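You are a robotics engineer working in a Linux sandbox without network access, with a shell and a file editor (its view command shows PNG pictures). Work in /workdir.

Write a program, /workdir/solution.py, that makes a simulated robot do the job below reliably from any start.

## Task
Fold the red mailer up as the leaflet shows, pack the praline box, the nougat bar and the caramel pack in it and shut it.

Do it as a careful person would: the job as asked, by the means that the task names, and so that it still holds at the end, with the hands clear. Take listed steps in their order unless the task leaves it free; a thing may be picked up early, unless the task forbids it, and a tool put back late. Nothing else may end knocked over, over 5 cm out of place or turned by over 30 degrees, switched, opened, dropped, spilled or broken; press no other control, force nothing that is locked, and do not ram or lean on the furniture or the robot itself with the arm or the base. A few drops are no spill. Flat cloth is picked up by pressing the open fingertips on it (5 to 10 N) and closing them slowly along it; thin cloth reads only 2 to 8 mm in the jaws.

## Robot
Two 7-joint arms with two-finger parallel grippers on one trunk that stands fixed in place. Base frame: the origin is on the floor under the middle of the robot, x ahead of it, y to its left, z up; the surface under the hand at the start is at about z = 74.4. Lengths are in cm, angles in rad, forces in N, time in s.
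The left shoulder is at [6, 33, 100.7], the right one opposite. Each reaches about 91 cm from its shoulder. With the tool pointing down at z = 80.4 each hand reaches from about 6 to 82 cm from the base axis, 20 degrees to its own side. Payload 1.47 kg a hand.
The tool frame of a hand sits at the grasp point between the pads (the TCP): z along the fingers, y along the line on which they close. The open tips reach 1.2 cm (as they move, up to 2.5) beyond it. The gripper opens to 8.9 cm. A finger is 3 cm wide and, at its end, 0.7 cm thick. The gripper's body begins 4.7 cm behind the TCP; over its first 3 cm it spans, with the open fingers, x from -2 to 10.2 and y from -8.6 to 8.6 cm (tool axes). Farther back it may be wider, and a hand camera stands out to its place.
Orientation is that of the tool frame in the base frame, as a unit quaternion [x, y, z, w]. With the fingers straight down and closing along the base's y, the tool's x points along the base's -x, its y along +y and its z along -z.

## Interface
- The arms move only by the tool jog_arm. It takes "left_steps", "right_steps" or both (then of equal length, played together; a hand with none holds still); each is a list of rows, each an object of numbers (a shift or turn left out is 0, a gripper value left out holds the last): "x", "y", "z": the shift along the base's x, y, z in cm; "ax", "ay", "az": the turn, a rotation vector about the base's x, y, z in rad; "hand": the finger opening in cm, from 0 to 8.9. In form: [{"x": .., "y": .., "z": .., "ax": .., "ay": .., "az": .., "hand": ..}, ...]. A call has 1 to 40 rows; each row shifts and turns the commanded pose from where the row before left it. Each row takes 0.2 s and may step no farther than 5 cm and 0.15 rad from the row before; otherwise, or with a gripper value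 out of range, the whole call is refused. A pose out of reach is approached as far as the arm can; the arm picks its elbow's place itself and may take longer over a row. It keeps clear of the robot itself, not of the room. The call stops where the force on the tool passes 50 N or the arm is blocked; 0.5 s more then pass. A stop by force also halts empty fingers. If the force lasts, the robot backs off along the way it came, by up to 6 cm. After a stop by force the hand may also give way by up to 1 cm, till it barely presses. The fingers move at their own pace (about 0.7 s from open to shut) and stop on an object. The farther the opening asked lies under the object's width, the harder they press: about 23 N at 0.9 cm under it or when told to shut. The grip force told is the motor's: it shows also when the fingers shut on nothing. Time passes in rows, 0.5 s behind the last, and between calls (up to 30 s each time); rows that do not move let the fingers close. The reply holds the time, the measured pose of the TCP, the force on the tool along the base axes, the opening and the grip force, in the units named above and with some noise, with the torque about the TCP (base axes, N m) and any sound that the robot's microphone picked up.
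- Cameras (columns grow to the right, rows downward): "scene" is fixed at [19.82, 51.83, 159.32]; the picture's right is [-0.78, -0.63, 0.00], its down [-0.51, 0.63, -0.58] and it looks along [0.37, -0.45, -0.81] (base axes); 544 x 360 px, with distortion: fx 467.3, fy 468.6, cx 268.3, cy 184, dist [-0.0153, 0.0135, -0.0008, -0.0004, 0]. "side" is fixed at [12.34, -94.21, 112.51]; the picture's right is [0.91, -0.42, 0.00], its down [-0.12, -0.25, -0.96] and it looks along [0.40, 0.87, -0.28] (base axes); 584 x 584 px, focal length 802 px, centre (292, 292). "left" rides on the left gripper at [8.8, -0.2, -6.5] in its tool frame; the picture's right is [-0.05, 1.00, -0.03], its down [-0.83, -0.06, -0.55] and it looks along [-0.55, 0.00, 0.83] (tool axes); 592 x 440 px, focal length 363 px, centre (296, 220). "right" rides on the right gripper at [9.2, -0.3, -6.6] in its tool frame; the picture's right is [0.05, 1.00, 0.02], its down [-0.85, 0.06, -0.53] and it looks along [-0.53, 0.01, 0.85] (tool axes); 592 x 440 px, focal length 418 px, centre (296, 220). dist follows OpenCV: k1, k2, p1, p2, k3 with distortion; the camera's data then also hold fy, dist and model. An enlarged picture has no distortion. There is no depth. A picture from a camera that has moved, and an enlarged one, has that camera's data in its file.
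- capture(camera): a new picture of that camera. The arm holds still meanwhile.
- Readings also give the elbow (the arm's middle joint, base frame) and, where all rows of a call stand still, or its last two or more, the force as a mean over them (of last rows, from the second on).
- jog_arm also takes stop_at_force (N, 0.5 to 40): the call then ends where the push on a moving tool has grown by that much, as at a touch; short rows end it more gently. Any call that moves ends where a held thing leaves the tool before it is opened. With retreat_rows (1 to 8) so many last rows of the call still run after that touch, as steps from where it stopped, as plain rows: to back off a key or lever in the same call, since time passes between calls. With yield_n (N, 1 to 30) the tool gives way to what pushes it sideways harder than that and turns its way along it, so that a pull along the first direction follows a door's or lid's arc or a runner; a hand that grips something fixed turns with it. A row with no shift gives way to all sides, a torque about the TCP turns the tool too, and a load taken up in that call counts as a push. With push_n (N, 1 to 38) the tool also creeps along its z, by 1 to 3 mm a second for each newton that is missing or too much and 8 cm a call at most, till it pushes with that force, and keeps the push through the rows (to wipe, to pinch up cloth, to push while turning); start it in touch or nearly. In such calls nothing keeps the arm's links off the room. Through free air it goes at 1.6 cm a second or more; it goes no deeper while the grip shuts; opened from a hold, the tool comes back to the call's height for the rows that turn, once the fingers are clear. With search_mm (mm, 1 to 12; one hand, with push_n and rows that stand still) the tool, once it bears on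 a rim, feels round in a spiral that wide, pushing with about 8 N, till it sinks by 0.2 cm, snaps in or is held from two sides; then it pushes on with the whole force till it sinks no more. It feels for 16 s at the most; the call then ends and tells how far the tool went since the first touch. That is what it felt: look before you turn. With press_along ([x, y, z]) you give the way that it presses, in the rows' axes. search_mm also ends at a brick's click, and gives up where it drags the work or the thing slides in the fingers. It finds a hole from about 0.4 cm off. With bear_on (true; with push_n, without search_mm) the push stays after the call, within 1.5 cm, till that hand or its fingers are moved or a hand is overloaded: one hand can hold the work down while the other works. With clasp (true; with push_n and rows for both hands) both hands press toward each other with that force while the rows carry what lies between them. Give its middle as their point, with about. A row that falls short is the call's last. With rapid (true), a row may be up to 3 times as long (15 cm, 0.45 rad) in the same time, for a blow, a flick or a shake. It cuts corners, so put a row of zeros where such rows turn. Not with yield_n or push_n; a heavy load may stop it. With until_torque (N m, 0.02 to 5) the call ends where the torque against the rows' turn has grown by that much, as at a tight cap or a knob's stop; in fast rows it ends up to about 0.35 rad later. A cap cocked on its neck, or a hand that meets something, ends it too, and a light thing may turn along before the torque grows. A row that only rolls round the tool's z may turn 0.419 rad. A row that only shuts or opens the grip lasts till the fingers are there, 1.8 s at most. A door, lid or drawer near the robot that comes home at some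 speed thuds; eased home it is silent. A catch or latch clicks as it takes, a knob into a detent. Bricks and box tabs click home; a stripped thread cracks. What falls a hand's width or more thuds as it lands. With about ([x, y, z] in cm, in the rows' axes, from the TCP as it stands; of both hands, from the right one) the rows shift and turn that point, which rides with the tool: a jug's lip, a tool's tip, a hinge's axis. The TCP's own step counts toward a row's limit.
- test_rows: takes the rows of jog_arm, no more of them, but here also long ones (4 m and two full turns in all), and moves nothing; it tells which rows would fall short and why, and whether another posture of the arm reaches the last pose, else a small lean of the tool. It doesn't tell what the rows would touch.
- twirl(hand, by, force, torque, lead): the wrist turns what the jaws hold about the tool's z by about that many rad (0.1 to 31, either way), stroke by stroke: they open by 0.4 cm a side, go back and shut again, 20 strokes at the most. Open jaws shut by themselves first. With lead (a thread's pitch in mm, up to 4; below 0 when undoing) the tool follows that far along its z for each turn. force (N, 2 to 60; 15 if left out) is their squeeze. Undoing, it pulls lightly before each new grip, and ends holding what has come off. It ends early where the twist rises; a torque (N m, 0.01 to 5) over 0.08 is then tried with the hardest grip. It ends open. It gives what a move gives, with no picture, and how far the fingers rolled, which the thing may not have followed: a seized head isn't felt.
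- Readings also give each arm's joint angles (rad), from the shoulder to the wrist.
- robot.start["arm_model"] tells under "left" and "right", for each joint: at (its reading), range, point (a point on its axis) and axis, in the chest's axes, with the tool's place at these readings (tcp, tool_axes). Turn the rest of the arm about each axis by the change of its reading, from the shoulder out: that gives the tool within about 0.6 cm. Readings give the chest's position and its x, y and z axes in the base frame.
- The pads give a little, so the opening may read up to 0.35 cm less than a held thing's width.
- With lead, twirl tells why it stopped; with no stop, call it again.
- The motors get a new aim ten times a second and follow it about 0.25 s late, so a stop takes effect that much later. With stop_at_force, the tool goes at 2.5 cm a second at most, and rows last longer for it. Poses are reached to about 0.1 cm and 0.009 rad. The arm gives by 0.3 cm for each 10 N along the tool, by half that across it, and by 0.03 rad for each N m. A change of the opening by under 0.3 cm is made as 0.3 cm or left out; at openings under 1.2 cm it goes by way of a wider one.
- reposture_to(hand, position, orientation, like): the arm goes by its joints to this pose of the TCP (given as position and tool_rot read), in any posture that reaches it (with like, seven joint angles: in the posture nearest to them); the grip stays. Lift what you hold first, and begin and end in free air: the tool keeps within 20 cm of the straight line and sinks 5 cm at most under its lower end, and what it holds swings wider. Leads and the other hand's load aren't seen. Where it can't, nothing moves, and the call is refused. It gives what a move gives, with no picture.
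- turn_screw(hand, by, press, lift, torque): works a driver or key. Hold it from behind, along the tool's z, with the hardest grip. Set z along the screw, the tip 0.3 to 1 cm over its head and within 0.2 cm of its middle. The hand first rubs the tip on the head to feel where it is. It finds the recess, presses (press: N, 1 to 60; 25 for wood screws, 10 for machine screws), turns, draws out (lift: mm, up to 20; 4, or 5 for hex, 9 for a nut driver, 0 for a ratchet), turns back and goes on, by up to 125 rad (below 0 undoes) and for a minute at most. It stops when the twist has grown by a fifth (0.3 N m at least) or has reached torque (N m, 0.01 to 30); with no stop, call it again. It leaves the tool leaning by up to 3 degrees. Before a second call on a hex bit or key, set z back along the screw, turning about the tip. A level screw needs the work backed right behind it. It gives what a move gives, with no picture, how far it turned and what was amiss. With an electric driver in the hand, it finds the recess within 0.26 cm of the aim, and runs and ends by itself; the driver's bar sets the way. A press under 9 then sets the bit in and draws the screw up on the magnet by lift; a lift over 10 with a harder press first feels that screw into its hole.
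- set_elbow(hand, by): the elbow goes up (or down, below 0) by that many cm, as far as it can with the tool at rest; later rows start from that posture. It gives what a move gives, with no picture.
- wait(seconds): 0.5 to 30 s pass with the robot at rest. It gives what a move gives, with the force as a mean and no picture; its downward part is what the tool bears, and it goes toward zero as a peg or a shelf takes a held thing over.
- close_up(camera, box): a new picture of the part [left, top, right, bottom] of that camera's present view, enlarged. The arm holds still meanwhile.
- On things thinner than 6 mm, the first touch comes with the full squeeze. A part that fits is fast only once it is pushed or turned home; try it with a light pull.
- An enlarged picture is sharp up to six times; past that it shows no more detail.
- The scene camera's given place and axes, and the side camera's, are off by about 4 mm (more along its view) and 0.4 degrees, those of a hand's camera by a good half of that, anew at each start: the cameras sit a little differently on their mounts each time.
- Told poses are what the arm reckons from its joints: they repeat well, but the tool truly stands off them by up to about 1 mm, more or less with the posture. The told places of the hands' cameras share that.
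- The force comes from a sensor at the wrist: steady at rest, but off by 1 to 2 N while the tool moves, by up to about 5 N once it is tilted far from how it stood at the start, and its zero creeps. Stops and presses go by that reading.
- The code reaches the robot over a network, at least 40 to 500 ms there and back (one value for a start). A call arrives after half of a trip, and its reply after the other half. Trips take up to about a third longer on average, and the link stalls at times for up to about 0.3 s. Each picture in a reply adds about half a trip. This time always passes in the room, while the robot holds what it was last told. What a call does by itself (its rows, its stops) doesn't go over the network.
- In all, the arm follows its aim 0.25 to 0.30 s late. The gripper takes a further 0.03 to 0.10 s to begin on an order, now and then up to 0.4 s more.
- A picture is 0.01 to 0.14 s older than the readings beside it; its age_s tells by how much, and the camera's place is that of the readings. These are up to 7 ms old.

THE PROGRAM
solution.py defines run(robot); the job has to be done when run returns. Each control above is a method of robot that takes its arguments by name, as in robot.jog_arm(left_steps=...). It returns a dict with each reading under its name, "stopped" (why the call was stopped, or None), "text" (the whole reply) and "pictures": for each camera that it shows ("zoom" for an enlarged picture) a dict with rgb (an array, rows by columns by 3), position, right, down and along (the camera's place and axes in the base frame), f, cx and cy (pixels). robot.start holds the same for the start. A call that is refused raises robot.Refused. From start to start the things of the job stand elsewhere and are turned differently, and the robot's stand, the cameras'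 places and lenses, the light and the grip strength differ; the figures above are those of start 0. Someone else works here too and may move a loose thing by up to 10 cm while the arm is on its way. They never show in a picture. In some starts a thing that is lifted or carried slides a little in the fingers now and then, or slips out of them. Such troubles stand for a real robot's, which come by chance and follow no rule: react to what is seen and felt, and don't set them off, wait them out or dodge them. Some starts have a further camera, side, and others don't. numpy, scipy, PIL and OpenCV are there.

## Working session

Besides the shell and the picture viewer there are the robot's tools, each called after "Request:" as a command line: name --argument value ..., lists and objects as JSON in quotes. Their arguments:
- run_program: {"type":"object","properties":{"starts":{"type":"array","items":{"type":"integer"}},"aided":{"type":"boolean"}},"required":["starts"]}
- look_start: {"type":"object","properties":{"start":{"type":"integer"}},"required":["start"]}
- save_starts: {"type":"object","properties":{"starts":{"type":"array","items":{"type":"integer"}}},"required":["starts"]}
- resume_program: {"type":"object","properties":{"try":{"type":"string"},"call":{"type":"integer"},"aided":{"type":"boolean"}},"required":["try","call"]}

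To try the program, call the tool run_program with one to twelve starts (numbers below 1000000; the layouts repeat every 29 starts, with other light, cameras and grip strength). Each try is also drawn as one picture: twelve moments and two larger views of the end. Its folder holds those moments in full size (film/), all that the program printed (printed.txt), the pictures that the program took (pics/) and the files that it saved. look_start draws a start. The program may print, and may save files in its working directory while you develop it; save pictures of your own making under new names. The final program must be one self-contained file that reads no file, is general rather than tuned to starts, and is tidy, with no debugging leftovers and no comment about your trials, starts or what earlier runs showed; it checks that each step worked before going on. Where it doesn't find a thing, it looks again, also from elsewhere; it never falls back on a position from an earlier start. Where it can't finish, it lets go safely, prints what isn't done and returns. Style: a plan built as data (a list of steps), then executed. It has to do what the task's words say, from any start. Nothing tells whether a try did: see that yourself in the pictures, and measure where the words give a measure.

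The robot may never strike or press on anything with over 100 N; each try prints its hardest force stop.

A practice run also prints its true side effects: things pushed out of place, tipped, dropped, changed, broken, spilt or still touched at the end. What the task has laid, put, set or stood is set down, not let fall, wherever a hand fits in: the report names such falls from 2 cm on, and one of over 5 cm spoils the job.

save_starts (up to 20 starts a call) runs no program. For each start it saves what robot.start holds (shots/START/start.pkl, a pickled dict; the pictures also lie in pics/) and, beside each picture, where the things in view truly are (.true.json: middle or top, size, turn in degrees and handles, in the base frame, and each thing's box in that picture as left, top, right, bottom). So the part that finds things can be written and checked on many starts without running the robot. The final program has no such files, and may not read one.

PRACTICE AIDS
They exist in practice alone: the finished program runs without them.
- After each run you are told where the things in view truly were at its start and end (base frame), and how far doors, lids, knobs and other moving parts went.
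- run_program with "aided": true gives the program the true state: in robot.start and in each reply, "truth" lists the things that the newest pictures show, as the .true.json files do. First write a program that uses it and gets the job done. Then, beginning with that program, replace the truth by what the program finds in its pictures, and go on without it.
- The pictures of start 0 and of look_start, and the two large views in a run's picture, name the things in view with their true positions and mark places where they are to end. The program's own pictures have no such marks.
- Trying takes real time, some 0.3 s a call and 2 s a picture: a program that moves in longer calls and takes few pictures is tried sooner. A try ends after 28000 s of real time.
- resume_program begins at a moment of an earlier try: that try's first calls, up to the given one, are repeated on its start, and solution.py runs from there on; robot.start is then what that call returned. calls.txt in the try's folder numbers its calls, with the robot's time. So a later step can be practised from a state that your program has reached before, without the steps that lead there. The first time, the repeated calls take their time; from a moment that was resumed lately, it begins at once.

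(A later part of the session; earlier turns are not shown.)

Request:
run_program --starts '[38,39,41,43,32,34,35,37,40,42]' --aided true

```text
start 38: the program ran to its end; ended at 1086 s after 458 calls; force stops 0; side effects: none; picture: runs/076_start38/film.png
truly, at the start (base frame, cm): red mailer middle [43.8, 24.8, 74.6], turned -71.0 degrees; praline box middle [62.9, -10.2, 75.2], turned -171.0 degrees; red mailer inside top [44.2, 25.0, 74.7], turned -71.0 degrees; nougat bar middle [42.9, -5.2, 75.2], turned -174.0 degrees; caramel pack middle [37.4, -23.4, 75.2], turned -169.0 degrees; red mailer back wall middle [52.7, 27.8, 74.6], turned to -0.0 degrees (shut 90.0, open 0.0); red mailer left back ear middle [48.8, 38.8, 74.6], turned to 0.0 degrees (shut 90.0, open 0.0); red mailer left outer wall middle [39.7, 37.0, 74.6], turned to -0.0 degrees (shut 90.0, open 0.0); red mailer lid middle [61.4, 30.7, 74.6], turned to -0.0 degrees (shut 90.0, open 0.0); red mailer left lid wing middle [58.0, 40.9, 74.6], turned to 0.0 degrees (shut 90.0, open 0.0); red mailer right inner wall middle [50.2, 5.6, 74.6], turned to 0.0 degrees (shut 90.0, open 0.0); red mailer left wall top middle [38.5, 40.6, 74.6], turned to 0.0 degrees (shut 90.0, open 0.0); red mailer right back ear middle [56.2, 16.7, 74.6], turned to 0.0 degrees (shut 90.0, open 0.0); red mailer front wall middle [35.0, 21.9, 74.6], turned to 0.0 degrees (shut 90.0, open 0.0); red mailer right outer wall middle [47.9, 12.7, 74.6], turned to -0.0 degrees (shut 90.0, open 0.0); red mailer left front ear middle [31.4, 32.9, 74.6], turned to -0.0 degrees (shut 90.0, open 0.0)
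truly, at the end (base frame, cm): red mailer middle [47.0, 25.2, 74.6], turned -70.0 degrees; praline box middle [47.4, 25.3, 75.5], turned -161.0 degrees; red mailer inside top [47.4, 25.4, 74.7], turned -70.0 degrees; nougat bar middle [46.1, 24.8, 77.1], turned 109.0 degrees; caramel pack middle [46.0, 24.7, 78.7], turned 109.0 degrees; red mailer right lid wing middle [56.5, 17.2, 87.2], turned to -1.3 degrees (shut 90.0, open 0.0); red mailer tuck flap middle [53.1, 27.4, 96.0], turned to -0.0 degrees (shut 90.0, open 0.0); red mailer right wall top middle [50.1, 16.7, 81.5], turned to 86.9 degrees (shut 90.0, open 0.0); red mailer lid middle [52.8, 27.3, 87.2], turned to -1.2 degrees (shut 90.0, open 0.0); red mailer left lid wing middle [47.9, 33.7, 87.3], turned to 101.8 degrees (shut 90.0, open 0.0); red mailer right back ear middle [53.2, 17.9, 77.9], turned to 89.5 degrees (shut 90.0, open 0.0); red mailer right outer wall middle [50.2, 16.4, 78.0], turned to 89.6 degrees (shut 90.0, open 0.0); red mailer right inner wall middle [49.9, 17.1, 78.1], turned to 92.5 degrees (shut 90.0, open 0.0); red mailer right front ear middle [47.0, 15.7, 77.9], turned to 89.5 degrees (shut 90.0, open 0.0); red mailer left wall top middle [44.0, 33.7, 81.5], turned to 92.3 degrees (shut 90.0, open 0.0); red mailer back wall middle [52.6, 27.2, 78.0], turned to 89.4 degrees (shut 90.0, open 0.0)
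truly, parts that move: red mailer back wall turns from 90 (shut) to 0 (open) degrees: -0 at the start, -0.1 to 132.3 on the way, 89.4 at the end; red mailer left back ear turns from 90 (shut) to 0 (open) degrees: 0 at the start, 0 to 155.9 on the way, 89.6 at the end; red mailer left outer wall turns from 90 (shut) to 0 (open) degrees: -0 at the start, -0 to 90.9 on the way, 89.6 at the end; red mailer lid turns from 90 (shut) to 0 (open) degrees: -0 at the start, -10.2 to 0.1 on the way, -1.2 at the end; red mailer left lid wing turns from 90 (shut) to 0 (open) degrees: 0 at the start, 0 to 170.8 on the way, 101.8 at the end; red mailer right inner wall turns from 90 (shut) to 0 (open) degrees: 0 at the start, 0 to 131.1 on the way, 92.5 at the end; red mailer left wall top turns from 90 (shut) to 0 (open) degrees: 0 at the start, 0 to 93.5 on the way, 92.3 at the end; red mailer right back ear turns from 90 (shut) to 0 (open) degrees: 0 at the start, -3.8 to 154.1 on the way, 89.5 at the end
Could not fold the right wing in: a pose is out of reach
The right hand could not stand back: a pose is out of reach
The right hand could not stand back: a pose is out of reach
Could not fold the right wing in: a pose is out of reach
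The right hand could not stand back: a pose is out of reach
Could not fold the right wing in: a pose is out of reach
The right hand could not stand back: a pose is out of reach
Could not fold the right wing in: a pose is out of reach
The right hand could not stand back: a pose is out of reach
Not done: fold the right wing in; shut the lid

start 39: the program ran to its end; ended at 715 s after 338 calls; force stops 0; side effects: none; picture: runs/076_start39/film.png
truly, at the start (base frame, cm): red mailer middle [37.6, 21.8, 73.4], turned -87.0 degrees; praline box middle [36.0, -10.8, 74.1], turned -85.0 degrees; red mailer inside top [38.0, 21.8, 73.5], turned -87.0 degrees; nougat bar middle [60.9, 0.9, 74.0], turned 125.0 degrees; caramel pack middle [45.7, -7.6, 74.1], turned 80.0 degrees; red mailer left back ear middle [46.3, 33.8, 73.4], turned to 0.0 degrees (shut 90.0, open 0.0); red mailer left outer wall middle [37.0, 34.6, 73.4], turned to -0.0 degrees (shut 90.0, open 0.0); red mailer left wall top middle [36.8, 38.3, 73.4], turned to 0.0 degrees (shut 90.0, open 0.0); red mailer back wall middle [47.0, 22.2, 73.4], turned to -0.0 degrees (shut 90.0, open 0.0); red mailer left inner wall middle [36.6, 42.1, 73.4], turned to 0.0 degrees (shut 90.0, open 0.0); red mailer left lid wing middle [55.6, 33.4, 73.4], turned to 0.0 degrees (shut 90.0, open 0.0); red mailer left front ear middle [27.8, 33.0, 73.4], turned to -0.0 degrees (shut 90.0, open 0.0); red mailer lid middle [56.1, 22.7, 73.4], turned to -0.0 degrees (shut 90.0, open 0.0); red mailer right inner wall middle [38.6, 1.5, 73.4], turned to 0.0 degrees (shut 90.0, open 0.0); red mailer front wall middle [28.3, 21.3, 73.4], turned to 0.0 degrees (shut 90.0, open 0.0); red mailer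 right wall top middle [38.4, 5.2, 73.4], turned to 0.0 degrees (shut 90.0, open 0.0)
truly, at the end (base frame, cm): red mailer middle [43.0, 22.8, 76.6], turned -89.0 degrees; praline box middle [36.0, -10.8, 74.1], turned -85.0 degrees; red mailer inside top [43.5, 22.8, 76.5], turned -89.0 degrees; nougat bar middle [60.9, 0.9, 74.0], turned 125.0 degrees; caramel pack middle [45.7, -7.6, 74.1], turned 80.0 degrees; red mailer right inner wall middle [48.1, 7.6, 84.1], turned to 24.1 degrees (shut 90.0, open 0.0); red mailer right wall top middle [46.2, 8.7, 81.2], turned to 2.0 degrees (shut 90.0, open 0.0); red mailer left wall top middle [46.7, 31.8, 82.4], turned to 89.4 degrees (shut 90.0, open 0.0); red mailer right front ear middle [42.2, 13.7, 81.2], turned to 89.5 degrees (shut 90.0, open 0.0); red mailer left front ear middle [41.9, 31.8, 81.2], turned to 89.5 degrees (shut 90.0, open 0.0); red mailer right outer wall middle [44.6, 11.2, 78.8], turned to 48.7 degrees (shut 90.0, open 0.0); red mailer left outer wall middle [44.8, 32.1, 79.5], turned to 89.6 degrees (shut 90.0, open 0.0); red mailer left inner wall middle [44.8, 31.4, 79.5], turned to 90.0 degrees (shut 90.0, open 0.0); red mailer front wall middle [39.9, 22.7, 82.7], turned to 88.5 degrees (shut 90.0, open 0.0); red mailer right back ear middle [51.2, 13.8, 76.3], turned to 89.0 degrees (shut 90.0, open 0.0); red mailer left back ear middle [50.9, 31.9, 76.3], turned to 89.2 degrees (shut 90.0, open 0.0)
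truly, parts that move: red mailer left back ear turns from 90 (shut) to 0 (open) degrees: 0 at the start, 0 to 141.3 on the way, 89.2 at the end; red mailer left outer wall turns from 90 (shut) to 0 (open) degrees: -0 at the start, -0 to 90.4 on the way, 89.6 at the end; red mailer left wall top turns from 90 (shut) to 0 (open) degrees: 0 at the start, -0.1 to 90.5 on the way, 89.4 at the end; red mailer back wall turns from 90 (shut) to 0 (open) degrees: -0 at the start, -0.1 to 132 on the way, 38.1 at the end; red mailer left inner wall turns from 90 (shut) to 0 (open) degrees: 0 at the start, 0 to 127 on the way, 90 at the end; red mailer left lid wing turns from 90 (shut) to 0 (open) degrees: 0 at the start, 0 to 1.4 on the way, 1.2 at the end; red mailer left front ear turns from 90 (shut) to 0 (open) degrees: -0 at the start, -2 to 157.9 on the way, 89.5 at the end; red mailer lid turns from 90 (shut) to 0 (open) degrees: -0 at the start, -0.5 to -0 on the way, -0.5 at the end
Could not fold the right back ear in: the flap did not come along
Could not roll the right inner wall in: the mailer is not to be seen as it should be by now
Could not roll the right inner wall in: the mailer is not to be seen as it should be by now
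Could not roll the right inner wall in: the mailer is not to be seen as it should be by now
Could not roll the right inner wall in: the mailer is not to be seen as it should be by now
Not done: roll the right inner wall in; pack the praline box; pack the nougat bar; pack the caramel pack; fold the left wing in; fold the right wing in; shut the lid

start 41: the program ran to its end; ended at 1172 s after 502 calls; force stops 0; side effects: none; picture: runs/076_start41/film.png
truly, at the start (base frame, cm): red mailer middle [34.3, 18.2, 74.8], turned -87.0 degrees; praline box middle [51.4, -15.2, 75.5], turned 44.0 degrees; red mailer inside top [34.7, 18.2, 75.0], turned -87.0 degrees; nougat bar middle [37.4, -12.7, 75.4], turned 76.0 degrees; caramel pack middle [50.8, -0.5, 75.4], turned -3.0 degrees; red mailer back wall middle [43.6, 18.6, 74.8], turned to -0.0 degrees (shut 90.0, open 0.0); red mailer left back ear middle [42.9, 30.2, 74.8], turned to 0.0 degrees (shut 90.0, open 0.0); red mailer lid middle [52.8, 19.1, 74.8], turned to -0.0 degrees (shut 90.0, open 0.0); red mailer right back ear middle [44.1, 7.0, 74.8], turned to 0.0 degrees (shut 90.0, open 0.0); red mailer left outer wall middle [33.7, 31.0, 74.8], turned to -0.0 degrees (shut 90.0, open 0.0); red mailer left lid wing middle [52.3, 29.9, 74.8], turned to 0.0 degrees (shut 90.0, open 0.0); red mailer right inner wall middle [35.3, -2.1, 74.8], turned to 0.0 degrees (shut 90.0, open 0.0); red mailer right outer wall middle [34.9, 5.4, 74.8], turned to -0.0 degrees (shut 90.0, open 0.0); red mailer right lid wing middle [53.4, 8.3, 74.8], turned to 0.0 degrees (shut 90.0, open 0.0); red mailer left wall top middle [33.5, 34.7, 74.8], turned to 0.0 degrees (shut 90.0, open 0.0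); red mailer front wall middle [25.0, 17.7, 74.8], turned to 0.0 degrees (shut 90.0, open 0.0)
truly, at the end (base frame, cm): red mailer middle [36.9, 11.5, 74.8], turned -84.0 degrees; praline box middle [37.2, 11.4, 75.8], turned -175.0 degrees; red mailer inside top [37.3, 11.5, 75.0], turned -84.0 degrees; nougat bar middle [35.9, 11.4, 77.3], turned 95.0 degrees; caramel pack middle [35.8, 11.3, 78.9], turned -85.0 degrees; red mailer left wall top middle [35.9, 20.4, 81.7], turned to 85.5 degrees (shut 90.0, open 0.0); red mailer right wall top middle [38.0, 2.5, 81.7], turned to 86.7 degrees (shut 90.0, open 0.0); red mailer left outer wall middle [35.9, 20.8, 78.3], turned to 89.6 degrees (shut 90.0, open 0.0); red mailer left lid wing middle [36.2, 19.2, 78.9], turned to 100.3 degrees (shut 90.0, open 0.0); red mailer right outer wall middle [38.0, 2.2, 78.3], turned to 89.6 degrees (shut 90.0, open 0.0); red mailer right front ear middle [34.7, 2.2, 78.1], turned to 89.5 degrees (shut 90.0, open 0.0); red mailer left inner wall middle [36.0, 20.1, 78.4], turned to 93.8 degrees (shut 90.0, open 0.0); red mailer right lid wing middle [38.0, 3.8, 79.0], turned to 101.1 degrees (shut 90.0, open 0.0); red mailer left front ear middle [32.7, 20.1, 78.1], turned to 89.5 degrees (shut 90.0, open 0.0); red mailer right inner wall middle [37.9, 2.9, 78.4], turned to 92.6 degrees (shut 90.0, open 0.0); red mailer left back ear middle [39.1, 20.8, 78.1], turned to 89.5 degrees (shut 90.0, open 0.0)
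truly, parts that move: red mailer back wall turns from 90 (shut) to 0 (open) degrees: -0 at the start, -0.1 to 132.5 on the way, 90.8 at the end; red mailer left back ear turns from 90 (shut) to 0 (open) degrees: 0 at the start, 0 to 154.8 on the way, 89.5 at the end; red mailer lid turns from 90 (shut) to 0 (open) degrees: -0 at the start, -10.6 to 91.5 on the way, 91.5 at the end; red mailer right back ear turns from 90 (shut) to 0 (open) degrees: 0 at the start, -3.7 to 154.3 on the way, 89.5 at the end; red mailer left outer wall turns from 90 (shut) to 0 (open) degrees: -0 at the start, -0 to 90.5 on the way, 89.6 at the end; red mailer left lid wing turns from 90 (shut) to 0 (open) degrees: 0 at the start, 0 to 168.1 on the way, 100.3 at the end; red mailer right inner wall turns from 90 (shut) to 0 (open) degrees: 0 at the start, -0.1 to 128.8 on the way, 92.6 at the end; red mailer right outer wall turns from 90 (shut) to 0 (open) degrees: -0 at the start, -5.1 to 90.5 on the way, 89.6 at the end
The mailer is folded, packed and shut.

start 43: the program ran to its end; ended at 1269 s after 534 calls; force stops 0; side effects: none; picture: runs/076_start43/film.png
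truly, at the start (base frame, cm): red mailer middle [36.1, 13.7, 74.6], turned -112.0 degrees; praline box middle [29.7, -34.5, 75.4], turned -36.0 degrees; red mailer inside top [36.4, 13.5, 74.8], turned -112.0 degrees; nougat bar middle [44.9, -24.4, 75.3], turned 84.0 degrees; caramel pack middle [51.7, -12.7, 75.3], turned 26.0 degrees; red mailer back wall middle [44.8, 10.2, 74.6], turned to -0.0 degrees (shut 90.0, open 0.0); red mailer lid middle [53.3, 6.8, 74.6], turned to -0.0 degrees (shut 90.0, open 0.0); red mailer right back ear middle [40.3, -0.6, 74.6], turned to 0.0 degrees (shut 90.0, open 0.0); red mailer right lid wing middle [49.3, -3.2, 74.6], turned to 0.0 degrees (shut 90.0, open 0.0); red mailer left back ear middle [48.9, 21.1, 74.6], turned to 0.0 degrees (shut 90.0, open 0.0); red mailer left lid wing middle [57.3, 16.8, 74.6], turned to 0.0 degrees (shut 90.0, open 0.0); red mailer right outer wall middle [31.3, 1.8, 74.6], turned to -0.0 degrees (shut 90.0, open 0.0); red mailer tuck flap middle [61.5, 3.6, 74.6], turned to -0.0 degrees (shut 90.0, open 0.0); red mailer left outer wall middle [40.8, 25.6, 74.6], turned to -0.0 degrees (shut 90.0, open 0.0); red mailer right wall top middle [29.9, -1.8, 74.6], turned to 0.0 degrees (shut 90.0, open 0.0); red mailer front wall middle [27.4, 17.1, 74.6], turned to 0.0 degrees (shut 90.0, open 0.0)
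truly, at the end (base frame, cm): red mailer middle [37.2, 12.8, 74.6], turned -106.0 degrees; praline box middle [37.2, 12.6, 75.7], turned 163.0 degrees; nougat bar middle [36.1, 12.9, 77.4], turned 73.0 degrees; caramel pack middle [36.1, 13.0, 79.0], turned -107.0 degrees; red mailer left wall top middle [39.7, 21.4, 81.5], turned to 89.4 degrees (shut 90.0, open 0.0); red mailer right wall top middle [34.8, 4.1, 81.5], turned to 90.7 degrees (shut 90.0, open 0.0); red mailer left outer wall middle [39.8, 21.8, 78.1], turned to 89.6 degrees (shut 90.0, open 0.0); red mailer left lid wing middle [39.5, 20.1, 78.8], turned to 101.3 degrees (shut 90.0, open 0.0); red mailer right outer wall middle [34.7, 3.8, 78.1], turned to 89.6 degrees (shut 90.0, open 0.0); red mailer left inner wall middle [39.6, 21.1, 78.2], turned to 90.0 degrees (shut 90.0, open 0.0); red mailer right lid wing middle [35.3, 5.3, 78.8], turned to 100.7 degrees (shut 90.0, open 0.0); red mailer right inner wall middle [34.9, 4.4, 78.1], turned to 88.7 degrees (shut 90.0, open 0.0); red mailer right back ear middle [37.9, 3.2, 77.9], turned to 89.5 degrees (shut 90.0, open 0.0); gingerbread roof plank middle [44.2, 44.2, 74.9], turned -2.0 degrees; gingerbread roof plank middle [38.0, 44.6, 74.9], turned -6.0 degrees; red mailer lid middle [37.3, 12.7, 81.3], turned to 91.5 degrees (shut 90.0, open 0.0)
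truly, parts that move: red mailer back wall turns from 90 (shut) to 0 (open) degrees: -0 at the start, -0.1 to 132.8 on the way, 90.4 at the end; red mailer lid turns from 90 (shut) to 0 (open) degrees: -0 at the start, -10.5 to 91.5 on the way, 91.5 at the end; red mailer right back ear turns from 90 (shut) to 0 (open) degrees: 0 at the start, 0 to 153 on the way, 89.5 at the end; red mailer right lid wing turns from 90 (shut) to 0 (open) degrees: 0 at the start, -6.4 to 168.5 on the way, 100.7 at the end; red mailer left back ear turns from 90 (shut) to 0 (open) degrees: 0 at the start, -3 to 153.2 on the way, 89.5 at the end; red mailer left lid wing turns from 90 (shut) to 0 (open) degrees: 0 at the start, 0 to 169.5 on the way, 101.3 at the end; red mailer right outer wall turns from 90 (shut) to 0 (open) degrees: -0 at the start, -5.5 to 90.5 on the way, 89.6 at the end; red mailer tuck flap turns from 90 (shut) to 0 (open) degrees: -0 at the start, -0 to 112.2 on the way, 88.1 at the end
Could not pack the praline box: it is not between the fingers
Could not pack the caramel pack: stopped in row 34 (right hand): the held thing left the tool; the commanded pose is now the measured one
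The mailer is folded, packed and shut.

start 32: the program ran to its end; ended at 1105 s after 475 calls; force stops 0; side effects: none; picture: runs/076_start32/film.png
truly, at the start (base frame, cm): red mailer middle [49.6, 13.0, 73.8], turned -78.0 degrees; praline box middle [60.7, -12.6, 74.5], turned -121.0 degrees; red mailer inside top [50.0, 13.0, 74.0], turned -78.0 degrees; nougat bar middle [59.7, -27.4, 74.5], turned 31.0 degrees; caramel pack middle [37.2, -17.5, 74.4], turned 102.0 degrees; red mailer left outer wall middle [46.9, 25.5, 73.8], turned to -0.0 degrees (shut 90.0, open 0.0); red mailer left wall top middle [46.0, 29.2, 73.8], turned to -0.0 degrees (shut 90.0, open 0.0); red mailer left back ear middle [56.1, 26.3, 73.8], turned to 0.0 degrees (shut 90.0, open 0.0); red mailer left inner wall middle [45.2, 32.8, 73.8], turned to -0.0 degrees (shut 90.0, open 0.0); red mailer left front ear middle [38.1, 22.3, 73.8], turned to -0.0 degrees (shut 90.0, open 0.0); red mailer back wall middle [58.8, 15.0, 73.8], turned to -0.0 degrees (shut 90.0, open 0.0); red mailer front wall middle [40.5, 11.0, 73.8], turned to 0.0 degrees (shut 90.0, open 0.0); red mailer left lid wing middle [65.4, 27.5, 73.8], turned to 0.0 degrees (shut 90.0, open 0.0); red mailer lid middle [67.7, 17.0, 73.8], turned to -0.0 degrees (shut 90.0, open 0.0); gingerbread roof plank middle [58.7, 43.8, 74.1], turned -6.0 degrees; red mailer right outer wall middle [52.4, 0.5, 73.8], turned to -0.0 degrees (shut 90.0, open 0.0)
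truly, at the end (base frame, cm): red mailer middle [51.2, 13.2, 73.8], turned -73.0 degrees; praline box middle [51.2, 12.9, 74.8], turned 17.0 degrees; red mailer inside top [51.6, 13.3, 74.0], turned -73.0 degrees; nougat bar middle [50.1, 12.7, 76.5], turned 106.0 degrees; caramel pack middle [50.1, 12.9, 78.1], turned 106.0 degrees; red mailer left wall top middle [48.5, 21.8, 80.8], turned to 80.5 degrees (shut 90.0, open 0.0); red mailer right wall top middle [53.9, 4.6, 80.8], turned to 79.9 degrees (shut 90.0, open 0.0); red mailer left outer wall middle [48.4, 22.2, 77.3], turned to 89.7 degrees (shut 90.0, open 0.0); red mailer left lid wing middle [49.1, 20.6, 78.0], turned to 101.8 degrees (shut 90.0, open 0.0); red mailer left inner wall middle [48.6, 21.5, 77.4], turned to 98.8 degrees (shut 90.0, open 0.0); red mailer left front ear middle [45.4, 20.9, 77.2], turned to 89.5 degrees (shut 90.0, open 0.0); red mailer right outer wall middle [54.0, 4.3, 77.3], turned to 89.7 degrees (shut 90.0, open 0.0); red mailer right front ear middle [50.7, 3.6, 77.2], turned to 89.5 degrees (shut 90.0, open 0.0); red mailer right lid wing middle [53.6, 5.8, 77.9], turned to 99.2 degrees (shut 90.0, open 0.0); red mailer right inner wall middle [53.7, 5.0, 77.4], turned to 99.4 degrees (shut 90.0, open 0.0); red mailer left back ear middle [51.6, 22.8, 77.1], turned to 89.5 degrees (shut 90.0, open 0.0)
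truly, parts that move: red mailer left outer wall turns from 90 (shut) to 0 (open) degrees: -0 at the start, -0 to 90.8 on the way, 89.7 at the end; red mailer left wall top turns from 90 (shut) to 0 (open) degrees: -0 at the start, -1.1 to 81.8 on the way, 80.5 at the end; red mailer left back ear turns from 90 (shut) to 0 (open) degrees: 0 at the start, 0 to 155 on the way, 89.5 at the end; red mailer left inner wall turns from 90 (shut) to 0 (open) degrees: -0 at the start, -0 to 131.4 on the way, 98.8 at the end; red mailer left front ear turns from 90 (shut) to 0 (open) degrees: -0 at the start, -2.1 to 157.1 on the way, 89.5 at the end; red mailer back wall turns from 90 (shut) to 0 (open) degrees: -0 at the start, -0.1 to 132 on the way, 90.8 at the end; red mailer front wall turns from 90 (shut) to 0 (open) degrees: 0 at the start, 0 to 132.6 on the way, 89.4 at the end; red mailer left lid wing turns from 90 (shut) to 0 (open) degrees: 0 at the start, 0 to 170.3 on the way, 101.8 at the end
The mailer is folded, packed and shut.

start 34: the program ran to its end; ended at 1082 s after 483 calls; force stops 0; side effects: none; picture: runs/076_start34/film.png
truly, at the start (base frame, cm): red mailer middle [44.7, 23.1, 73.3], turned -105.0 degrees; praline box middle [59.1, -11.1, 74.0], turned -81.0 degrees; red mailer inside top [45.1, 23.0, 73.4], turned -105.0 degrees; nougat bar middle [67.8, -13.1, 73.9], turned -107.0 degrees; caramel pack middle [41.7, -13.4, 73.9], turned -79.0 degrees; red mailer front wall middle [35.7, 25.5, 73.3], turned to 0.0 degrees (shut 90.0, open 0.0); red mailer right front ear middle [32.8, 14.2, 73.3], turned to -0.0 degrees (shut 90.0, open 0.0); red mailer right outer wall middle [41.5, 10.7, 73.3], turned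 to -0.0 degrees (shut 90.0, open 0.0); red mailer back wall middle [53.8, 20.7, 73.3], turned to -0.0 degrees (shut 90.0, open 0.0); red mailer left front ear middle [38.8, 36.7, 73.3], turned to -0.0 degrees (shut 90.0, open 0.0); red mailer left outer wall middle [48.0, 35.5, 73.3], turned to -0.0 degrees (shut 90.0, open 0.0); red mailer right wall top middle [40.5, 7.1, 73.3], turned to 0.0 degrees (shut 90.0, open 0.0); red mailer right back ear middle [50.7, 9.5, 73.3], turned to 0.0 degrees (shut 90.0, open 0.0); red mailer right inner wall middle [39.5, 3.5, 73.3], turned to 0.0 degrees (shut 90.0, open 0.0); red mailer left back ear middle [56.6, 32.0, 73.3], turned to 0.0 degrees (shut 90.0, open 0.0); red mailer left wall top middle [48.9, 39.1, 73.3], turned to 0.0 degrees (shut 90.0, open 0.0)
truly, at the end (base frame, cm): red mailer middle [45.9, 22.9, 73.3], turned -97.0 degrees; praline box middle [46.4, 22.7, 74.3], turned -7.0 degrees; red mailer inside top [46.3, 22.9, 73.4], turned -97.0 degrees; nougat bar middle [44.8, 23.0, 75.9], turned -97.0 degrees; caramel pack middle [44.7, 23.0, 77.5], turned -97.0 degrees; red mailer right wall top middle [44.8, 14.0, 80.2], turned to 88.9 degrees (shut 90.0, open 0.0); red mailer left wall top middle [47.0, 31.9, 80.2], turned to 90.0 degrees (shut 90.0, open 0.0); red mailer right outer wall middle [44.8, 13.6, 76.8], turned to 89.6 degrees (shut 90.0, open 0.0); red mailer left outer wall middle [47.0, 32.2, 76.8], turned to 89.6 degrees (shut 90.0, open 0.0); red mailer right lid wing middle [45.1, 15.2, 77.4], turned to 100.3 degrees (shut 90.0, open 0.0); red mailer right front ear middle [41.6, 14.4, 76.6], turned to 89.5 degrees (shut 90.0, open 0.0); red mailer left lid wing middle [47.0, 30.6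, 77.4], turned to 100.0 degrees (shut 90.0, open 0.0); red mailer right inner wall middle [44.9, 14.3, 76.8], turned to 90.5 degrees (shut 90.0, open 0.0); red mailer left front ear middle [43.7, 32.3, 76.6], turned to 89.5 degrees (shut 90.0, open 0.0); red mailer left inner wall middle [46.9, 31.5, 76.8], turned to 89.4 degrees (shut 90.0, open 0.0); red mailer left back ear middle [50.2, 31.5, 76.6], turned to 89.5 degrees (shut 90.0, open 0.0)
truly, parts that move: red mailer front wall turns from 90 (shut) to 0 (open) degrees: 0 at the start, 0 to 133.1 on the way, 89.9 at the end; red mailer right front ear turns from 90 (shut) to 0 (open) degrees: -0 at the start, -0 to 157.3 on the way, 89.5 at the end; red mailer right outer wall turns from 90 (shut) to 0 (open) degrees: -0 at the start, -6.2 to 90.5 on the way, 89.6 at the end; red mailer back wall turns from 90 (shut) to 0 (open) degrees: -0 at the start, -0.1 to 132.2 on the way, 90.5 at the end; red mailer left front ear turns from 90 (shut) to 0 (open) degrees: -0 at the start, -2.3 to 158.5 on the way, 89.5 at the end; red mailer left outer wall turns from 90 (shut) to 0 (open) degrees: -0 at the start, -0 to 90.4 on the way, 89.6 at the end; red mailer right wall top turns from 90 (shut) to 0 (open) degrees: 0 at the start, -2.9 to 91.2 on the way, 88.9 at the end; red mailer right back ear turns from 90 (shut) to 0 (open) degrees: 0 at the start, -4.4 to 153.3 on the way, 89.5 at the end
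The mailer is folded, packed and shut.

start 35: the program ran to its end; ended at 1223 s after 519 calls; force stops 0; side effects: none; picture: runs/076_start35/film.png
truly, at the start (base frame, cm): red mailer middle [44.1, 17.1, 74.1], turned -90.0 degrees; praline box middle [58.4, -10.4, 74.9], turned -49.0 degrees; red mailer inside top [44.5, 17.1, 74.3], turned -90.0 degrees; nougat bar middle [51.7, -18.9, 74.7], turned 2.0 degrees; caramel pack middle [35.3, -3.4, 74.9], turned -73.0 degrees; red mailer front wall middle [34.8, 17.1, 74.1], turned to 0.0 degrees (shut 90.0, open 0.0); red mailer left outer wall middle [44.1, 29.9, 74.1], turned to -0.0 degrees (shut 90.0, open 0.0); red mailer left front ear middle [34.9, 28.7, 74.1], turned to -0.0 degrees (shut 90.0, open 0.0); red mailer back wall middle [53.5, 17.1, 74.1], turned to -0.0 degrees (shut 90.0, open 0.0); red mailer left wall top middle [44.1, 33.6, 74.1], turned to 0.0 degrees (shut 90.0, open 0.0); red mailer left back ear middle [53.4, 28.7, 74.1], turned to 0.0 degrees (shut 90.0, open 0.0); red mailer right outer wall middle [44.1, 4.3, 74.1], turned to -0.0 degrees (shut 90.0, open 0.0); red mailer right inner wall middle [44.1, -3.3, 74.1], turned to 0.0 degrees (shut 90.0, open 0.0); red mailer right front ear middle [34.9, 5.4, 74.1], turned to -0.0 degrees (shut 90.0, open 0.0); red mailer left inner wall middle [44.1, 37.4, 74.1], turned to 0.0 degrees (shut 90.0, open 0.0); red mailer right back ear middle [53.4, 5.4, 74.1], turned to 0.0 degrees (shut 90.0, open 0.0)
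truly, at the end (base frame, cm): red mailer middle [45.8, 16.8, 74.1], turned -83.0 degrees; praline box middle [45.9, 16.6, 75.2], turned 6.0 degrees; nougat bar middle [44.6, 16.3, 76.9], turned -84.0 degrees; caramel pack middle [44.3, 16.5, 78.5], turned -85.0 degrees; red mailer left wall top middle [44.7, 25.8, 81.0], turned to 89.1 degrees (shut 90.0, open 0.0); red mailer right wall top middle [46.8, 7.9, 81.1], turned to 87.4 degrees (shut 90.0, open 0.0); red mailer left outer wall middle [44.6, 26.1, 77.6], turned to 89.6 degrees (shut 90.0, open 0.0); red mailer left lid wing middle [45.0, 24.5, 78.3], turned to 101.8 degrees (shut 90.0, open 0.0); red mailer left inner wall middle [44.7, 25.4, 77.7], turned to 90.3 degrees (shut 90.0, open 0.0); red mailer right outer wall middle [46.9, 7.6, 77.6], turned to 89.6 degrees (shut 90.0, open 0.0); red mailer right lid wing middle [46.8, 9.2, 78.3], turned to 100.0 degrees (shut 90.0, open 0.0); red mailer right inner wall middle [46.8, 8.3, 77.7], turned to 92.0 degrees (shut 90.0, open 0.0); red mailer left back ear middle [47.9, 26.2, 77.4], turned to 89.5 degrees (shut 90.0, open 0.0); red mailer lid middle [45.8, 16.8, 80.8], turned to 91.5 degrees (shut 90.0, open 0.0); gingerbread roof plank middle [41.5, 52.0, 74.4], turned -2.0 degrees; gingerbread roof plank middle [47.7, 52.0, 74.4], turned 2.0 degrees
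truly, parts that move: red mailer front wall turns from 90 (shut) to 0 (open) degrees: 0 at the start, 0 to 132.7 on the way, 89.4 at the end; red mailer left outer wall turns from 90 (shut) to 0 (open) degrees: -0 at the start, -0 to 90.5 on the way, 89.6 at the end; red mailer left front ear turns from 90 (shut) to 0 (open) degrees: -0 at the start, -2 to 157.3 on the way, 89.5 at the end; red mailer back wall turns from 90 (shut) to 0 (open) degrees: -0 at the start, -0.1 to 132 on the way, 90.8 at the end; red mailer left wall top turns from 90 (shut) to 0 (open) degrees: 0 at the start, 0 to 91 on the way, 89.1 at the end; red mailer left back ear turns from 90 (shut) to 0 (open) degrees: 0 at the start, 0 to 155.9 on the way, 89.5 at the end; red mailer right outer wall turns from 90 (shut) to 0 (open) degrees: -0 at the start, -5.5 to 90.5 on the way, 89.6 at the end; red mailer right inner wall turns from 90 (shut) to 0 (open) degrees: 0 at the start, 0 to 134 on the way, 92 at the end
Could not pack the praline box: something is in the hand's way
The mailer is folded, packed and shut.

start 37: the program ran to its end; ended at 1089 s after 473 calls; force stops 0; side effects: none; picture: runs/076_start37/film.png
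truly, at the start (base frame, cm): red mailer middle [51.7, 10.4, 74.6], turned -93.0 degrees; praline box middle [38.9, -9.1, 75.2], turned -106.0 degrees; red mailer inside top [52.1, 10.4, 74.7], turned -93.0 degrees; nougat bar middle [50.5, -26.7, 75.2], turned -151.0 degrees; caramel pack middle [65.0, -13.4, 75.3], turned 83.0 degrees; red mailer left front ear middle [43.0, 22.4, 74.6], turned to -0.0 degrees (shut 90.0, open 0.0); red mailer front wall middle [42.3, 10.8, 74.6], turned to 0.0 degrees (shut 90.0, open 0.0); red mailer left outer wall middle [52.2, 23.2, 74.6], turned to -0.0 degrees (shut 90.0, open 0.0); red mailer left wall top middle [52.4, 27.0, 74.6], turned to 0.0 degrees (shut 90.0, open 0.0); red mailer left inner wall middle [52.6, 30.7, 74.6], turned to 0.0 degrees (shut 90.0, open 0.0); red mailer right inner wall middle [50.7, -9.9, 74.6], turned to 0.0 degrees (shut 90.0, open 0.0); red mailer right front ear middle [41.9, -0.8, 74.6], turned to -0.0 degrees (shut 90.0, open 0.0); red mailer left back ear middle [61.4, 21.6, 74.6], turned to 0.0 degrees (shut 90.0, open 0.0); red mailer back wall middle [61.0, 10.0, 74.6], turned to -0.0 degrees (shut 90.0, open 0.0); red mailer right wall top middle [50.9, -6.2, 74.6], turned to 0.0 degrees (shut 90.0, open 0.0); red mailer right outer wall middle [51.1, -2.4, 74.6], turned to -0.0 degrees (shut 90.0, open 0.0)
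truly, at the end (base frame, cm): red mailer middle [53.7, 9.9, 74.6], turned -87.0 degrees; praline box middle [54.0, 9.7, 75.5], turned -177.0 degrees; red mailer inside top [54.1, 9.9, 74.7], turned -87.0 degrees; nougat bar middle [52.7, 9.6, 77.1], turned 93.0 degrees; caramel pack middle [52.5, 9.5, 78.8], turned 92.0 degrees; red mailer left wall top middle [53.2, 18.9, 81.5], turned to 85.3 degrees (shut 90.0, open 0.0); red mailer right wall top middle [54.1, 0.8, 81.5], turned to 86.9 degrees (shut 90.0, open 0.0); red mailer left outer wall middle [53.2, 19.2, 78.0], turned to 89.6 degrees (shut 90.0, open 0.0); red mailer left lid wing middle [53.4, 17.5, 78.7], turned to 101.5 degrees (shut 90.0, open 0.0); red mailer left inner wall middle [53.2, 18.5, 78.1], turned to 94.1 degrees (shut 90.0, open 0.0); red mailer right outer wall middle [54.2, 0.5, 78.0], turned to 89.6 degrees (shut 90.0, open 0.0); red mailer left front ear middle [49.9, 18.7, 77.9], turned to 89.5 degrees (shut 90.0, open 0.0); red mailer right front ear middle [50.9, 0.7, 77.9], turned to 89.5 degrees (shut 90.0, open 0.0); red mailer right lid wing middle [54.2, 2.2, 78.7], turned to 101.1 degrees (shut 90.0, open 0.0); red mailer right inner wall middle [54.1, 1.2, 78.1], turned to 92.5 degrees (shut 90.0, open 0.0); red mailer left back ear middle [56.4, 19.0, 77.8], turned to 89.5 degrees (shut 90.0, open 0.0)
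truly, parts that move: red mailer left front ear turns from 90 (shut) to 0 (open) degrees: -0 at the start, -2.2 to 157.5 on the way, 89.5 at the end; red mailer front wall turns from 90 (shut) to 0 (open) degrees: 0 at the start, 0 to 132.8 on the way, 89.5 at the end; red mailer left outer wall turns from 90 (shut) to 0 (open) degrees: -0 at the start, -0 to 90.4 on the way, 89.6 at the end; red mailer left wall top turns from 90 (shut) to 0 (open) degrees: 0 at the start, 0 to 87.6 on the way, 85.3 at the end; red mailer left inner wall turns from 90 (shut) to 0 (open) degrees: 0 at the start, 0 to 124.4 on the way, 94.1 at the end; red mailer right inner wall turns from 90 (shut) to 0 (open) degrees: 0 at the start, 0 to 128 on the way, 92.5 at the end; red mailer right front ear turns from 90 (shut) to 0 (open) degrees: -0 at the start, -0 to 156.4 on the way, 89.5 at the end; red mailer left back ear turns from 90 (shut) to 0 (open) degrees: 0 at the start, 0 to 155.4 on the way, 89.5 at the end
The mailer is folded, packed and shut.

start 40: the program ran to its end; ended at 1118 s after 491 calls; force stops 0; side effects: none; picture: runs/076_start40/film.png
truly, at the start (base frame, cm): red mailer middle [47.9, 18.8, 74.5], turned -93.0 degrees; praline box middle [46.1, -26.7, 75.2], turned 165.0 degrees; red mailer inside top [48.3, 18.8, 74.6], turned -93.0 degrees; nougat bar middle [68.4, -2.6, 75.2], turned -82.0 degrees; caramel pack middle [55.5, -12.3, 75.1], turned -72.0 degrees; red mailer front wall middle [38.6, 19.4, 74.5], turned to 0.0 degrees (shut 90.0, open 0.0); red mailer right front ear middle [38.0, 7.8, 74.5], turned to -0.0 degrees (shut 90.0, open 0.0); red mailer right outer wall middle [47.1, 6.0, 74.5], turned to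 -0.0 degrees (shut 90.0, open 0.0); red mailer back wall middle [57.3, 18.2, 74.5], turned to -0.0 degrees (shut 90.0, open 0.0); red mailer right wall top middle [46.9, 2.2, 74.5], turned to 0.0 degrees (shut 90.0, open 0.0); red mailer left front ear middle [39.4, 31.0, 74.5], turned to -0.0 degrees (shut 90.0, open 0.0); red mailer left outer wall middle [48.7, 31.6, 74.5], turned to -0.0 degrees (shut 90.0, open 0.0); red mailer right back ear middle [56.4, 6.6, 74.5], turned to 0.0 degrees (shut 90.0, open 0.0); red mailer right inner wall middle [46.7, -1.5, 74.5], turned to 0.0 degrees (shut 90.0, open 0.0); red mailer left wall top middle [48.9, 35.4, 74.5], turned to 0.0 degrees (shut 90.0, open 0.0); red mailer left back ear middle [57.8, 29.9, 74.5], turned to 0.0 degrees (shut 90.0, open 0.0)
truly, at the end (base frame, cm): red mailer middle [49.0, 18.8, 74.5], turned -91.0 degrees; praline box middle [49.3, 18.7, 75.5], turned 178.0 degrees; red mailer inside top [49.4, 18.8, 74.6], turned -91.0 degrees; nougat bar middle [47.9, 18.9, 77.2], turned -92.0 degrees; caramel pack middle [47.8, 18.9, 78.7], turned -92.0 degrees; red mailer left wall top middle [49.2, 27.9, 81.4], turned to 92.6 degrees (shut 90.0, open 0.0); red mailer right wall top middle [48.8, 9.8, 81.4], turned to 89.3 degrees (shut 90.0, open 0.0); red mailer left outer wall middle [49.2, 28.2, 78.0], turned to 89.6 degrees (shut 90.0, open 0.0); red mailer left lid wing middle [49.3, 26.5, 78.7], turned to 101.2 degrees (shut 90.0, open 0.0); red mailer right outer wall middle [48.8, 9.5, 78.0], turned to 89.6 degrees (shut 90.0, open 0.0); red mailer right lid wing middle [49.0, 11.0, 78.6], turned to 99.2 degrees (shut 90.0, open 0.0); red mailer right front ear middle [45.6, 9.9, 77.8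], turned to 89.5 degrees (shut 90.0, open 0.0); red mailer left front ear middle [45.9, 27.9, 77.8], turned to 89.5 degrees (shut 90.0, open 0.0); red mailer left inner wall middle [49.2, 27.5, 78.0], turned to 86.8 degrees (shut 90.0, open 0.0); red mailer right inner wall middle [48.8, 10.2, 78.0], turned to 90.1 degrees (shut 90.0, open 0.0); red mailer left back ear middle [52.4, 27.8, 77.8], turned to 89.5 degrees (shut 90.0, open 0.0)
truly, parts that move: red mailer front wall turns from 90 (shut) to 0 (open) degrees: 0 at the start, 0 to 132.8 on the way, 89.5 at the end; red mailer right front ear turns from 90 (shut) to 0 (open) degrees: -0 at the start, -0 to 156.5 on the way, 89.5 at the end; red mailer right outer wall turns from 90 (shut) to 0 (open) degrees: -0 at the start, -5 to 90.5 on the way, 89.6 at the end; red mailer back wall turns from 90 (shut) to 0 (open) degrees: -0 at the start, -0.1 to 132 on the way, 90.7 at the end; red mailer right wall top turns from 90 (shut) to 0 (open) degrees: 0 at the start, -0.4 to 91.1 on the way, 89.3 at the end; red mailer left front ear turns from 90 (shut) to 0 (open) degrees: -0 at the start, -1.8 to 158.1 on the way, 89.5 at the end; red mailer left outer wall turns from 90 (shut) to 0 (open) degrees: -0 at the start, -0 to 90.4 on the way, 89.6 at the end; red mailer right back ear turns from 90 (shut) to 0 (open) degrees: 0 at the start, -3.6 to 151.9 on the way, 89.5 at the end
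The mailer is folded, packed and shut.

start 42: the program ran to its end; ended at 1071 s after 476 calls; force stops 0; side effects: none; picture: runs/076_start42/film.png
truly, at the start (base frame, cm): red mailer middle [52.0, 21.2, 74.4], turned -92.0 degrees; praline box middle [45.1, -19.2, 75.1], turned 54.0 degrees; red mailer inside top [52.4, 21.2, 74.5], turned -92.0 degrees; nougat bar middle [70.5, -15.1, 75.0], turned -138.0 degrees; caramel pack middle [67.4, -3.7, 75.0], turned -66.0 degrees; red mailer front wall middle [42.7, 21.6, 74.4], turned to 0.0 degrees (shut 90.0, open 0.0); red mailer right front ear middle [42.3, 10.0, 74.4], turned to -0.0 degrees (shut 90.0, open 0.0); red mailer right outer wall middle [51.5, 8.4, 74.4], turned to -0.0 degrees (shut 90.0, open 0.0); red mailer left front ear middle [43.2, 33.2, 74.4], turned to -0.0 degrees (shut 90.0, open 0.0); red mailer right wall top middle [51.4, 4.7, 74.4], turned to 0.0 degrees (shut 90.0, open 0.0); red mailer right inner wall middle [51.2, 0.9, 74.4], turned to 0.0 degrees (shut 90.0, open 0.0); red mailer left outer wall middle [52.5, 34.0, 74.4], turned to -0.0 degrees (shut 90.0, open 0.0); red mailer back wall middle [61.4, 20.9, 74.4], turned to -0.0 degrees (shut 90.0, open 0.0); red mailer right back ear middle [60.8, 9.3, 74.4], turned to 0.0 degrees (shut 90.0, open 0.0); red mailer left wall top middle [52.6, 37.8, 74.4], turned to 0.0 degrees (shut 90.0, open 0.0); red mailer left back ear middle [61.6, 32.5, 74.4], turned to 0.0 degrees (shut 90.0, open 0.0)
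truly, at the end (base frame, cm): red mailer middle [53.5, 21.6, 74.4], turned -87.0 degrees; praline box middle [53.7, 21.5, 75.4], turned -178.0 degrees; red mailer inside top [53.9, 21.6, 74.5], turned -87.0 degrees; nougat bar middle [52.3, 21.5, 77.0], turned -88.0 degrees; caramel pack middle [52.3, 21.5, 78.6], turned -87.0 degrees; red mailer left wall top middle [53.0, 30.6, 81.3], turned to 92.5 degrees (shut 90.0, open 0.0); red mailer right wall top middle [54.0, 12.6, 81.3], turned to 88.5 degrees (shut 90.0, open 0.0); red mailer left outer wall middle [53.0, 30.9, 77.9], turned to 89.6 degrees (shut 90.0, open 0.0); red mailer left lid wing middle [53.2, 29.3, 78.5], turned to 100.4 degrees (shut 90.0, open 0.0); red mailer right outer wall middle [54.0, 12.2, 77.9], turned to 89.6 degrees (shut 90.0, open 0.0); red mailer right front ear middle [50.7, 12.4, 77.7], turned to 89.5 degrees (shut 90.0, open 0.0); red mailer left front ear middle [49.7, 30.4, 77.7], turned to 89.5 degrees (shut 90.0, open 0.0); red mailer right lid wing middle [54.1, 13.9, 78.5], turned to 100.7 degrees (shut 90.0, open 0.0); red mailer left inner wall middle [53.0, 30.2, 77.9], turned to 86.9 degrees (shut 90.0, open 0.0); red mailer right inner wall middle [54.0, 12.9, 77.9], turned to 90.9 degrees (shut 90.0, open 0.0); red mailer left back ear middle [56.2, 30.7, 77.7], turned to 89.5 degrees (shut 90.0, open 0.0)
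truly, parts that move: red mailer front wall turns from 90 (shut) to 0 (open) degrees: 0 at the start, 0 to 132.6 on the way, 89.4 at the end; red mailer right front ear turns from 90 (shut) to 0 (open) degrees: -0 at the start, -0 to 156.7 on the way, 89.5 at the end; red mailer right outer wall turns from 90 (shut) to 0 (open) degrees: -0 at the start, -4.7 to 90.5 on the way, 89.6 at the end; red mailer left front ear turns from 90 (shut) to 0 (open) degrees: -0 at the start, -1.7 to 157.5 on the way, 89.5 at the end; red mailer right wall top turns from 90 (shut) to 0 (open) degrees: 0 at the start, -2.9 to 89.9 on the way, 88.5 at the end; red mailer right inner wall turns from 90 (shut) to 0 (open) degrees: 0 at the start, 0 to 130.7 on the way, 90.9 at the end; red mailer left outer wall turns from 90 (shut) to 0 (open) degrees: -0 at the start, -0 to 90.5 on the way, 89.6 at the end; red mailer back wall turns from 90 (shut) to 0 (open) degrees: -0 at the start, -0.1 to 132.1 on the way, 90.8 at the end
The mailer is folded, packed and shut.
```

```bash
cd /workdir && dev/s
```

```text
start32 found 0.92 dz 0.21 drags 0 takes 4 looks 0.97 0.98 0.98 spring 0.51 0.70 0.66 0.83 1.64 1.09 rolls 2c 2c slid 0.14 0.02 -0.06 packed 0.43 0.33 0.32 bent -2.2 home -0.19 gape 0.00
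start34 found 0.86 dz 0.15 drags 0 takes 4 looks 0.97 0.97 0.98 spring 0.88 1.18 0.73 1.24 1.51 1.53 rolls 3c 2c slid 0.52 -0.09 -0.07 packed 0.43 0.29 0.32 bent -2.4 home -0.12 gape 0.00
start35 found 0.85 dz 0.16 drags 0 takes 5 looks 0.96 0.97 0.97 spring 0.54 0.54 0.64 0.83 0.94 0.50 rolls 2c 2c slid -0.08 0.13 -0.03 packed 0.42 0.29 0.40 bent -1.4 home -0.12 gape 0.00
    == pack the praline box 331 804   TROUBLE something is in the hand's way l F[-0.5  1.2  0. ] w8.64 r F[-1.6 -0.5  2.2] w6.88 [-0.   0.3  0.1] 0/0 
start37 found 0.93 dz 0.15 drags 0 takes 4 looks 0.96 0.96 0.97 spring 0.77 0.73 0.83 0.42 0.93 0.97 rolls 2c 2c slid 0.22 0.10 0.06 packed 0.42 0.31 0.33 bent -3.1 home -0.11 gape 0.00
start38 found 0.87 dz -0.13 drags 0 takes 4 looks 0.97 0.97 0.97 spring 0.66 0.71 0.65 0.73 1.16 rolls 3c 2c slid -0.14 -0.07 0.02 packed 0.49 0.22 0.31 bent  home  gape 
    == fold the right wing in 422 1026   TROUBLE a pose is out of reach l F[ 0.2  0.2 -0.7] w0.97 r F[ 0.2 -0.4 -0.5] w0.00 [-0.2  0.2  0.2] 1/0 LLW=102
    == fold the right wing in 446 1074   TROUBLE a pose is out of reach l F[ 0.9 -0.4 -0.6] w8.57 r F[ 0.7 -0.2 -0.1] w1.47 [-0.2  0.1  0.2] 1/0 LLW=102
    == fold the right wing in 450 1078   TROUBLE a pose is out of reach l F[ 0.7 -0.2 -0.5] w8.57 r F[ 0.5 -0.6 -0.5] w1.47 [-0.2  0.1  0.2] 1/0 LLW=102
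    == fold the right wing in 454 1082   TROUBLE a pose is out of reach l F[ 0.6 -0.3 -0.7] w8.57 r F[ 0.4  0.2 -0.5] w1.47 [-0.2  0.1  0.2] 1/0 LLW=102
start39 found 0.87 dz -0.26 drags 0 takes 4 looks 0.43 0.44 0.44 spring 0.22 1.16 0.92 1.36 0.71 rolls 3c 0 0 0 0 slid  packed  bent  home  gape 
    == fold the right back ear in 105 224   TROUBLE the flap did not come along l F[-2.  -0.4 25.1] w5.23 r F[-0.  -0.1  0. ] w0.00 [0.  0.  0.1] 1/0 BW=55 FW=78 LBE=16 RFE=15
    == roll the right inner wall in 299 681   TROUBLE the mailer is not to be seen as it should be by now l F[ 0.1 -0.7  0.1] w8.57 r F[ 0.4 -0.1 -0.9] w4.97 [0.9 0.1 3.3] -1/33 BW=38 RIW=24 ROW=49
    == roll the right inner wall in 314 699   TROUBLE the mailer is not to be seen as it should be by now l F[ 0.3 -0.5  0.3] w8.57 r F[ 0.3 -0.2 -1.3] w8.57 [0.9 0.1 3.3] -1/33 BW=38 RIW=24 ROW=49
    == roll the right inner wall in 322 704   TROUBLE the mailer is not to be seen as it should be by now l F[ 0.3 -0.9  0.2] w8.57 r F[ 0.5 -0.2 -1.2] w8.57 [0.9 0.1 3.3] -1/33 BW=38 RIW=24 ROW=49
    == roll the right inner wall in 330 710   TROUBLE the mailer is not to be seen as it should be by now l F[ 0.4 -0.5  0.2] w8.57 r F[ 0.9 -0.3 -1.2] w8.57 [0.9 0.1 3.3] -1/33 BW=38 RIW=24 ROW=49
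start40 found 0.83 dz 0.05 drags 0 takes 4 looks 0.95 0.96 0.97 spring 0.67 0.57 0.60 0.77 1.05 1.05 rolls 3c 2c slid -0.14 -0.07 0.03 packed 0.50 0.23 0.33 bent -2.6 home -0.11 gape 0.00
start41 found 0.92 dz 0.29 drags 1 takes 4 looks 0.92 0.92 0.92 spring 0.50 0.73 0.60 0.44 1.22 1.43 rolls 2c 2c slid -0.02 -0.19 0.03 packed 0.45 0.27 0.29 bent -2.6 home -0.11 gape 0.00
start42 found 0.87 dz 0.29 drags 0 takes 4 looks 0.98 0.98 0.98 spring 0.58 0.85 0.71 0.60 1.42 1.47 rolls 3c 2c slid 0.00 -0.10 0.06 packed 0.47 0.35 0.35 bent -2.3 home -0.12 gape 0.00
start43 found 0.81 dz 0.27 drags 0 takes 5 looks 0.97 0.97 0.98 spring 0.81 0.57 0.81 0.37 0.97 0.83 rolls 2c 2c slid 0.20 0.04 -0.06 packed 0.44 0.36 0.33 bent -2. home -0.07 gape 0.00
    == pack the praline box 323 792   TROUBLE it is not between the fingers l F[ 0.   0.2 -0.3] w8.56 r F[-0.1  2.   9.7] w4.51 [-0.1  0.2  0.1] -0/0 
    == pack the caramel pack 401 944   TROUBLE stopped in row 34 (right hand): the held thing left the tool; the commanded pose is now the measured one l F[-0.3 -0.  -0.1] w8.56 r F[ 0.3 -0.5 -0.4] w3.60 [-0.1  0.1  0.1] 0/0 
```

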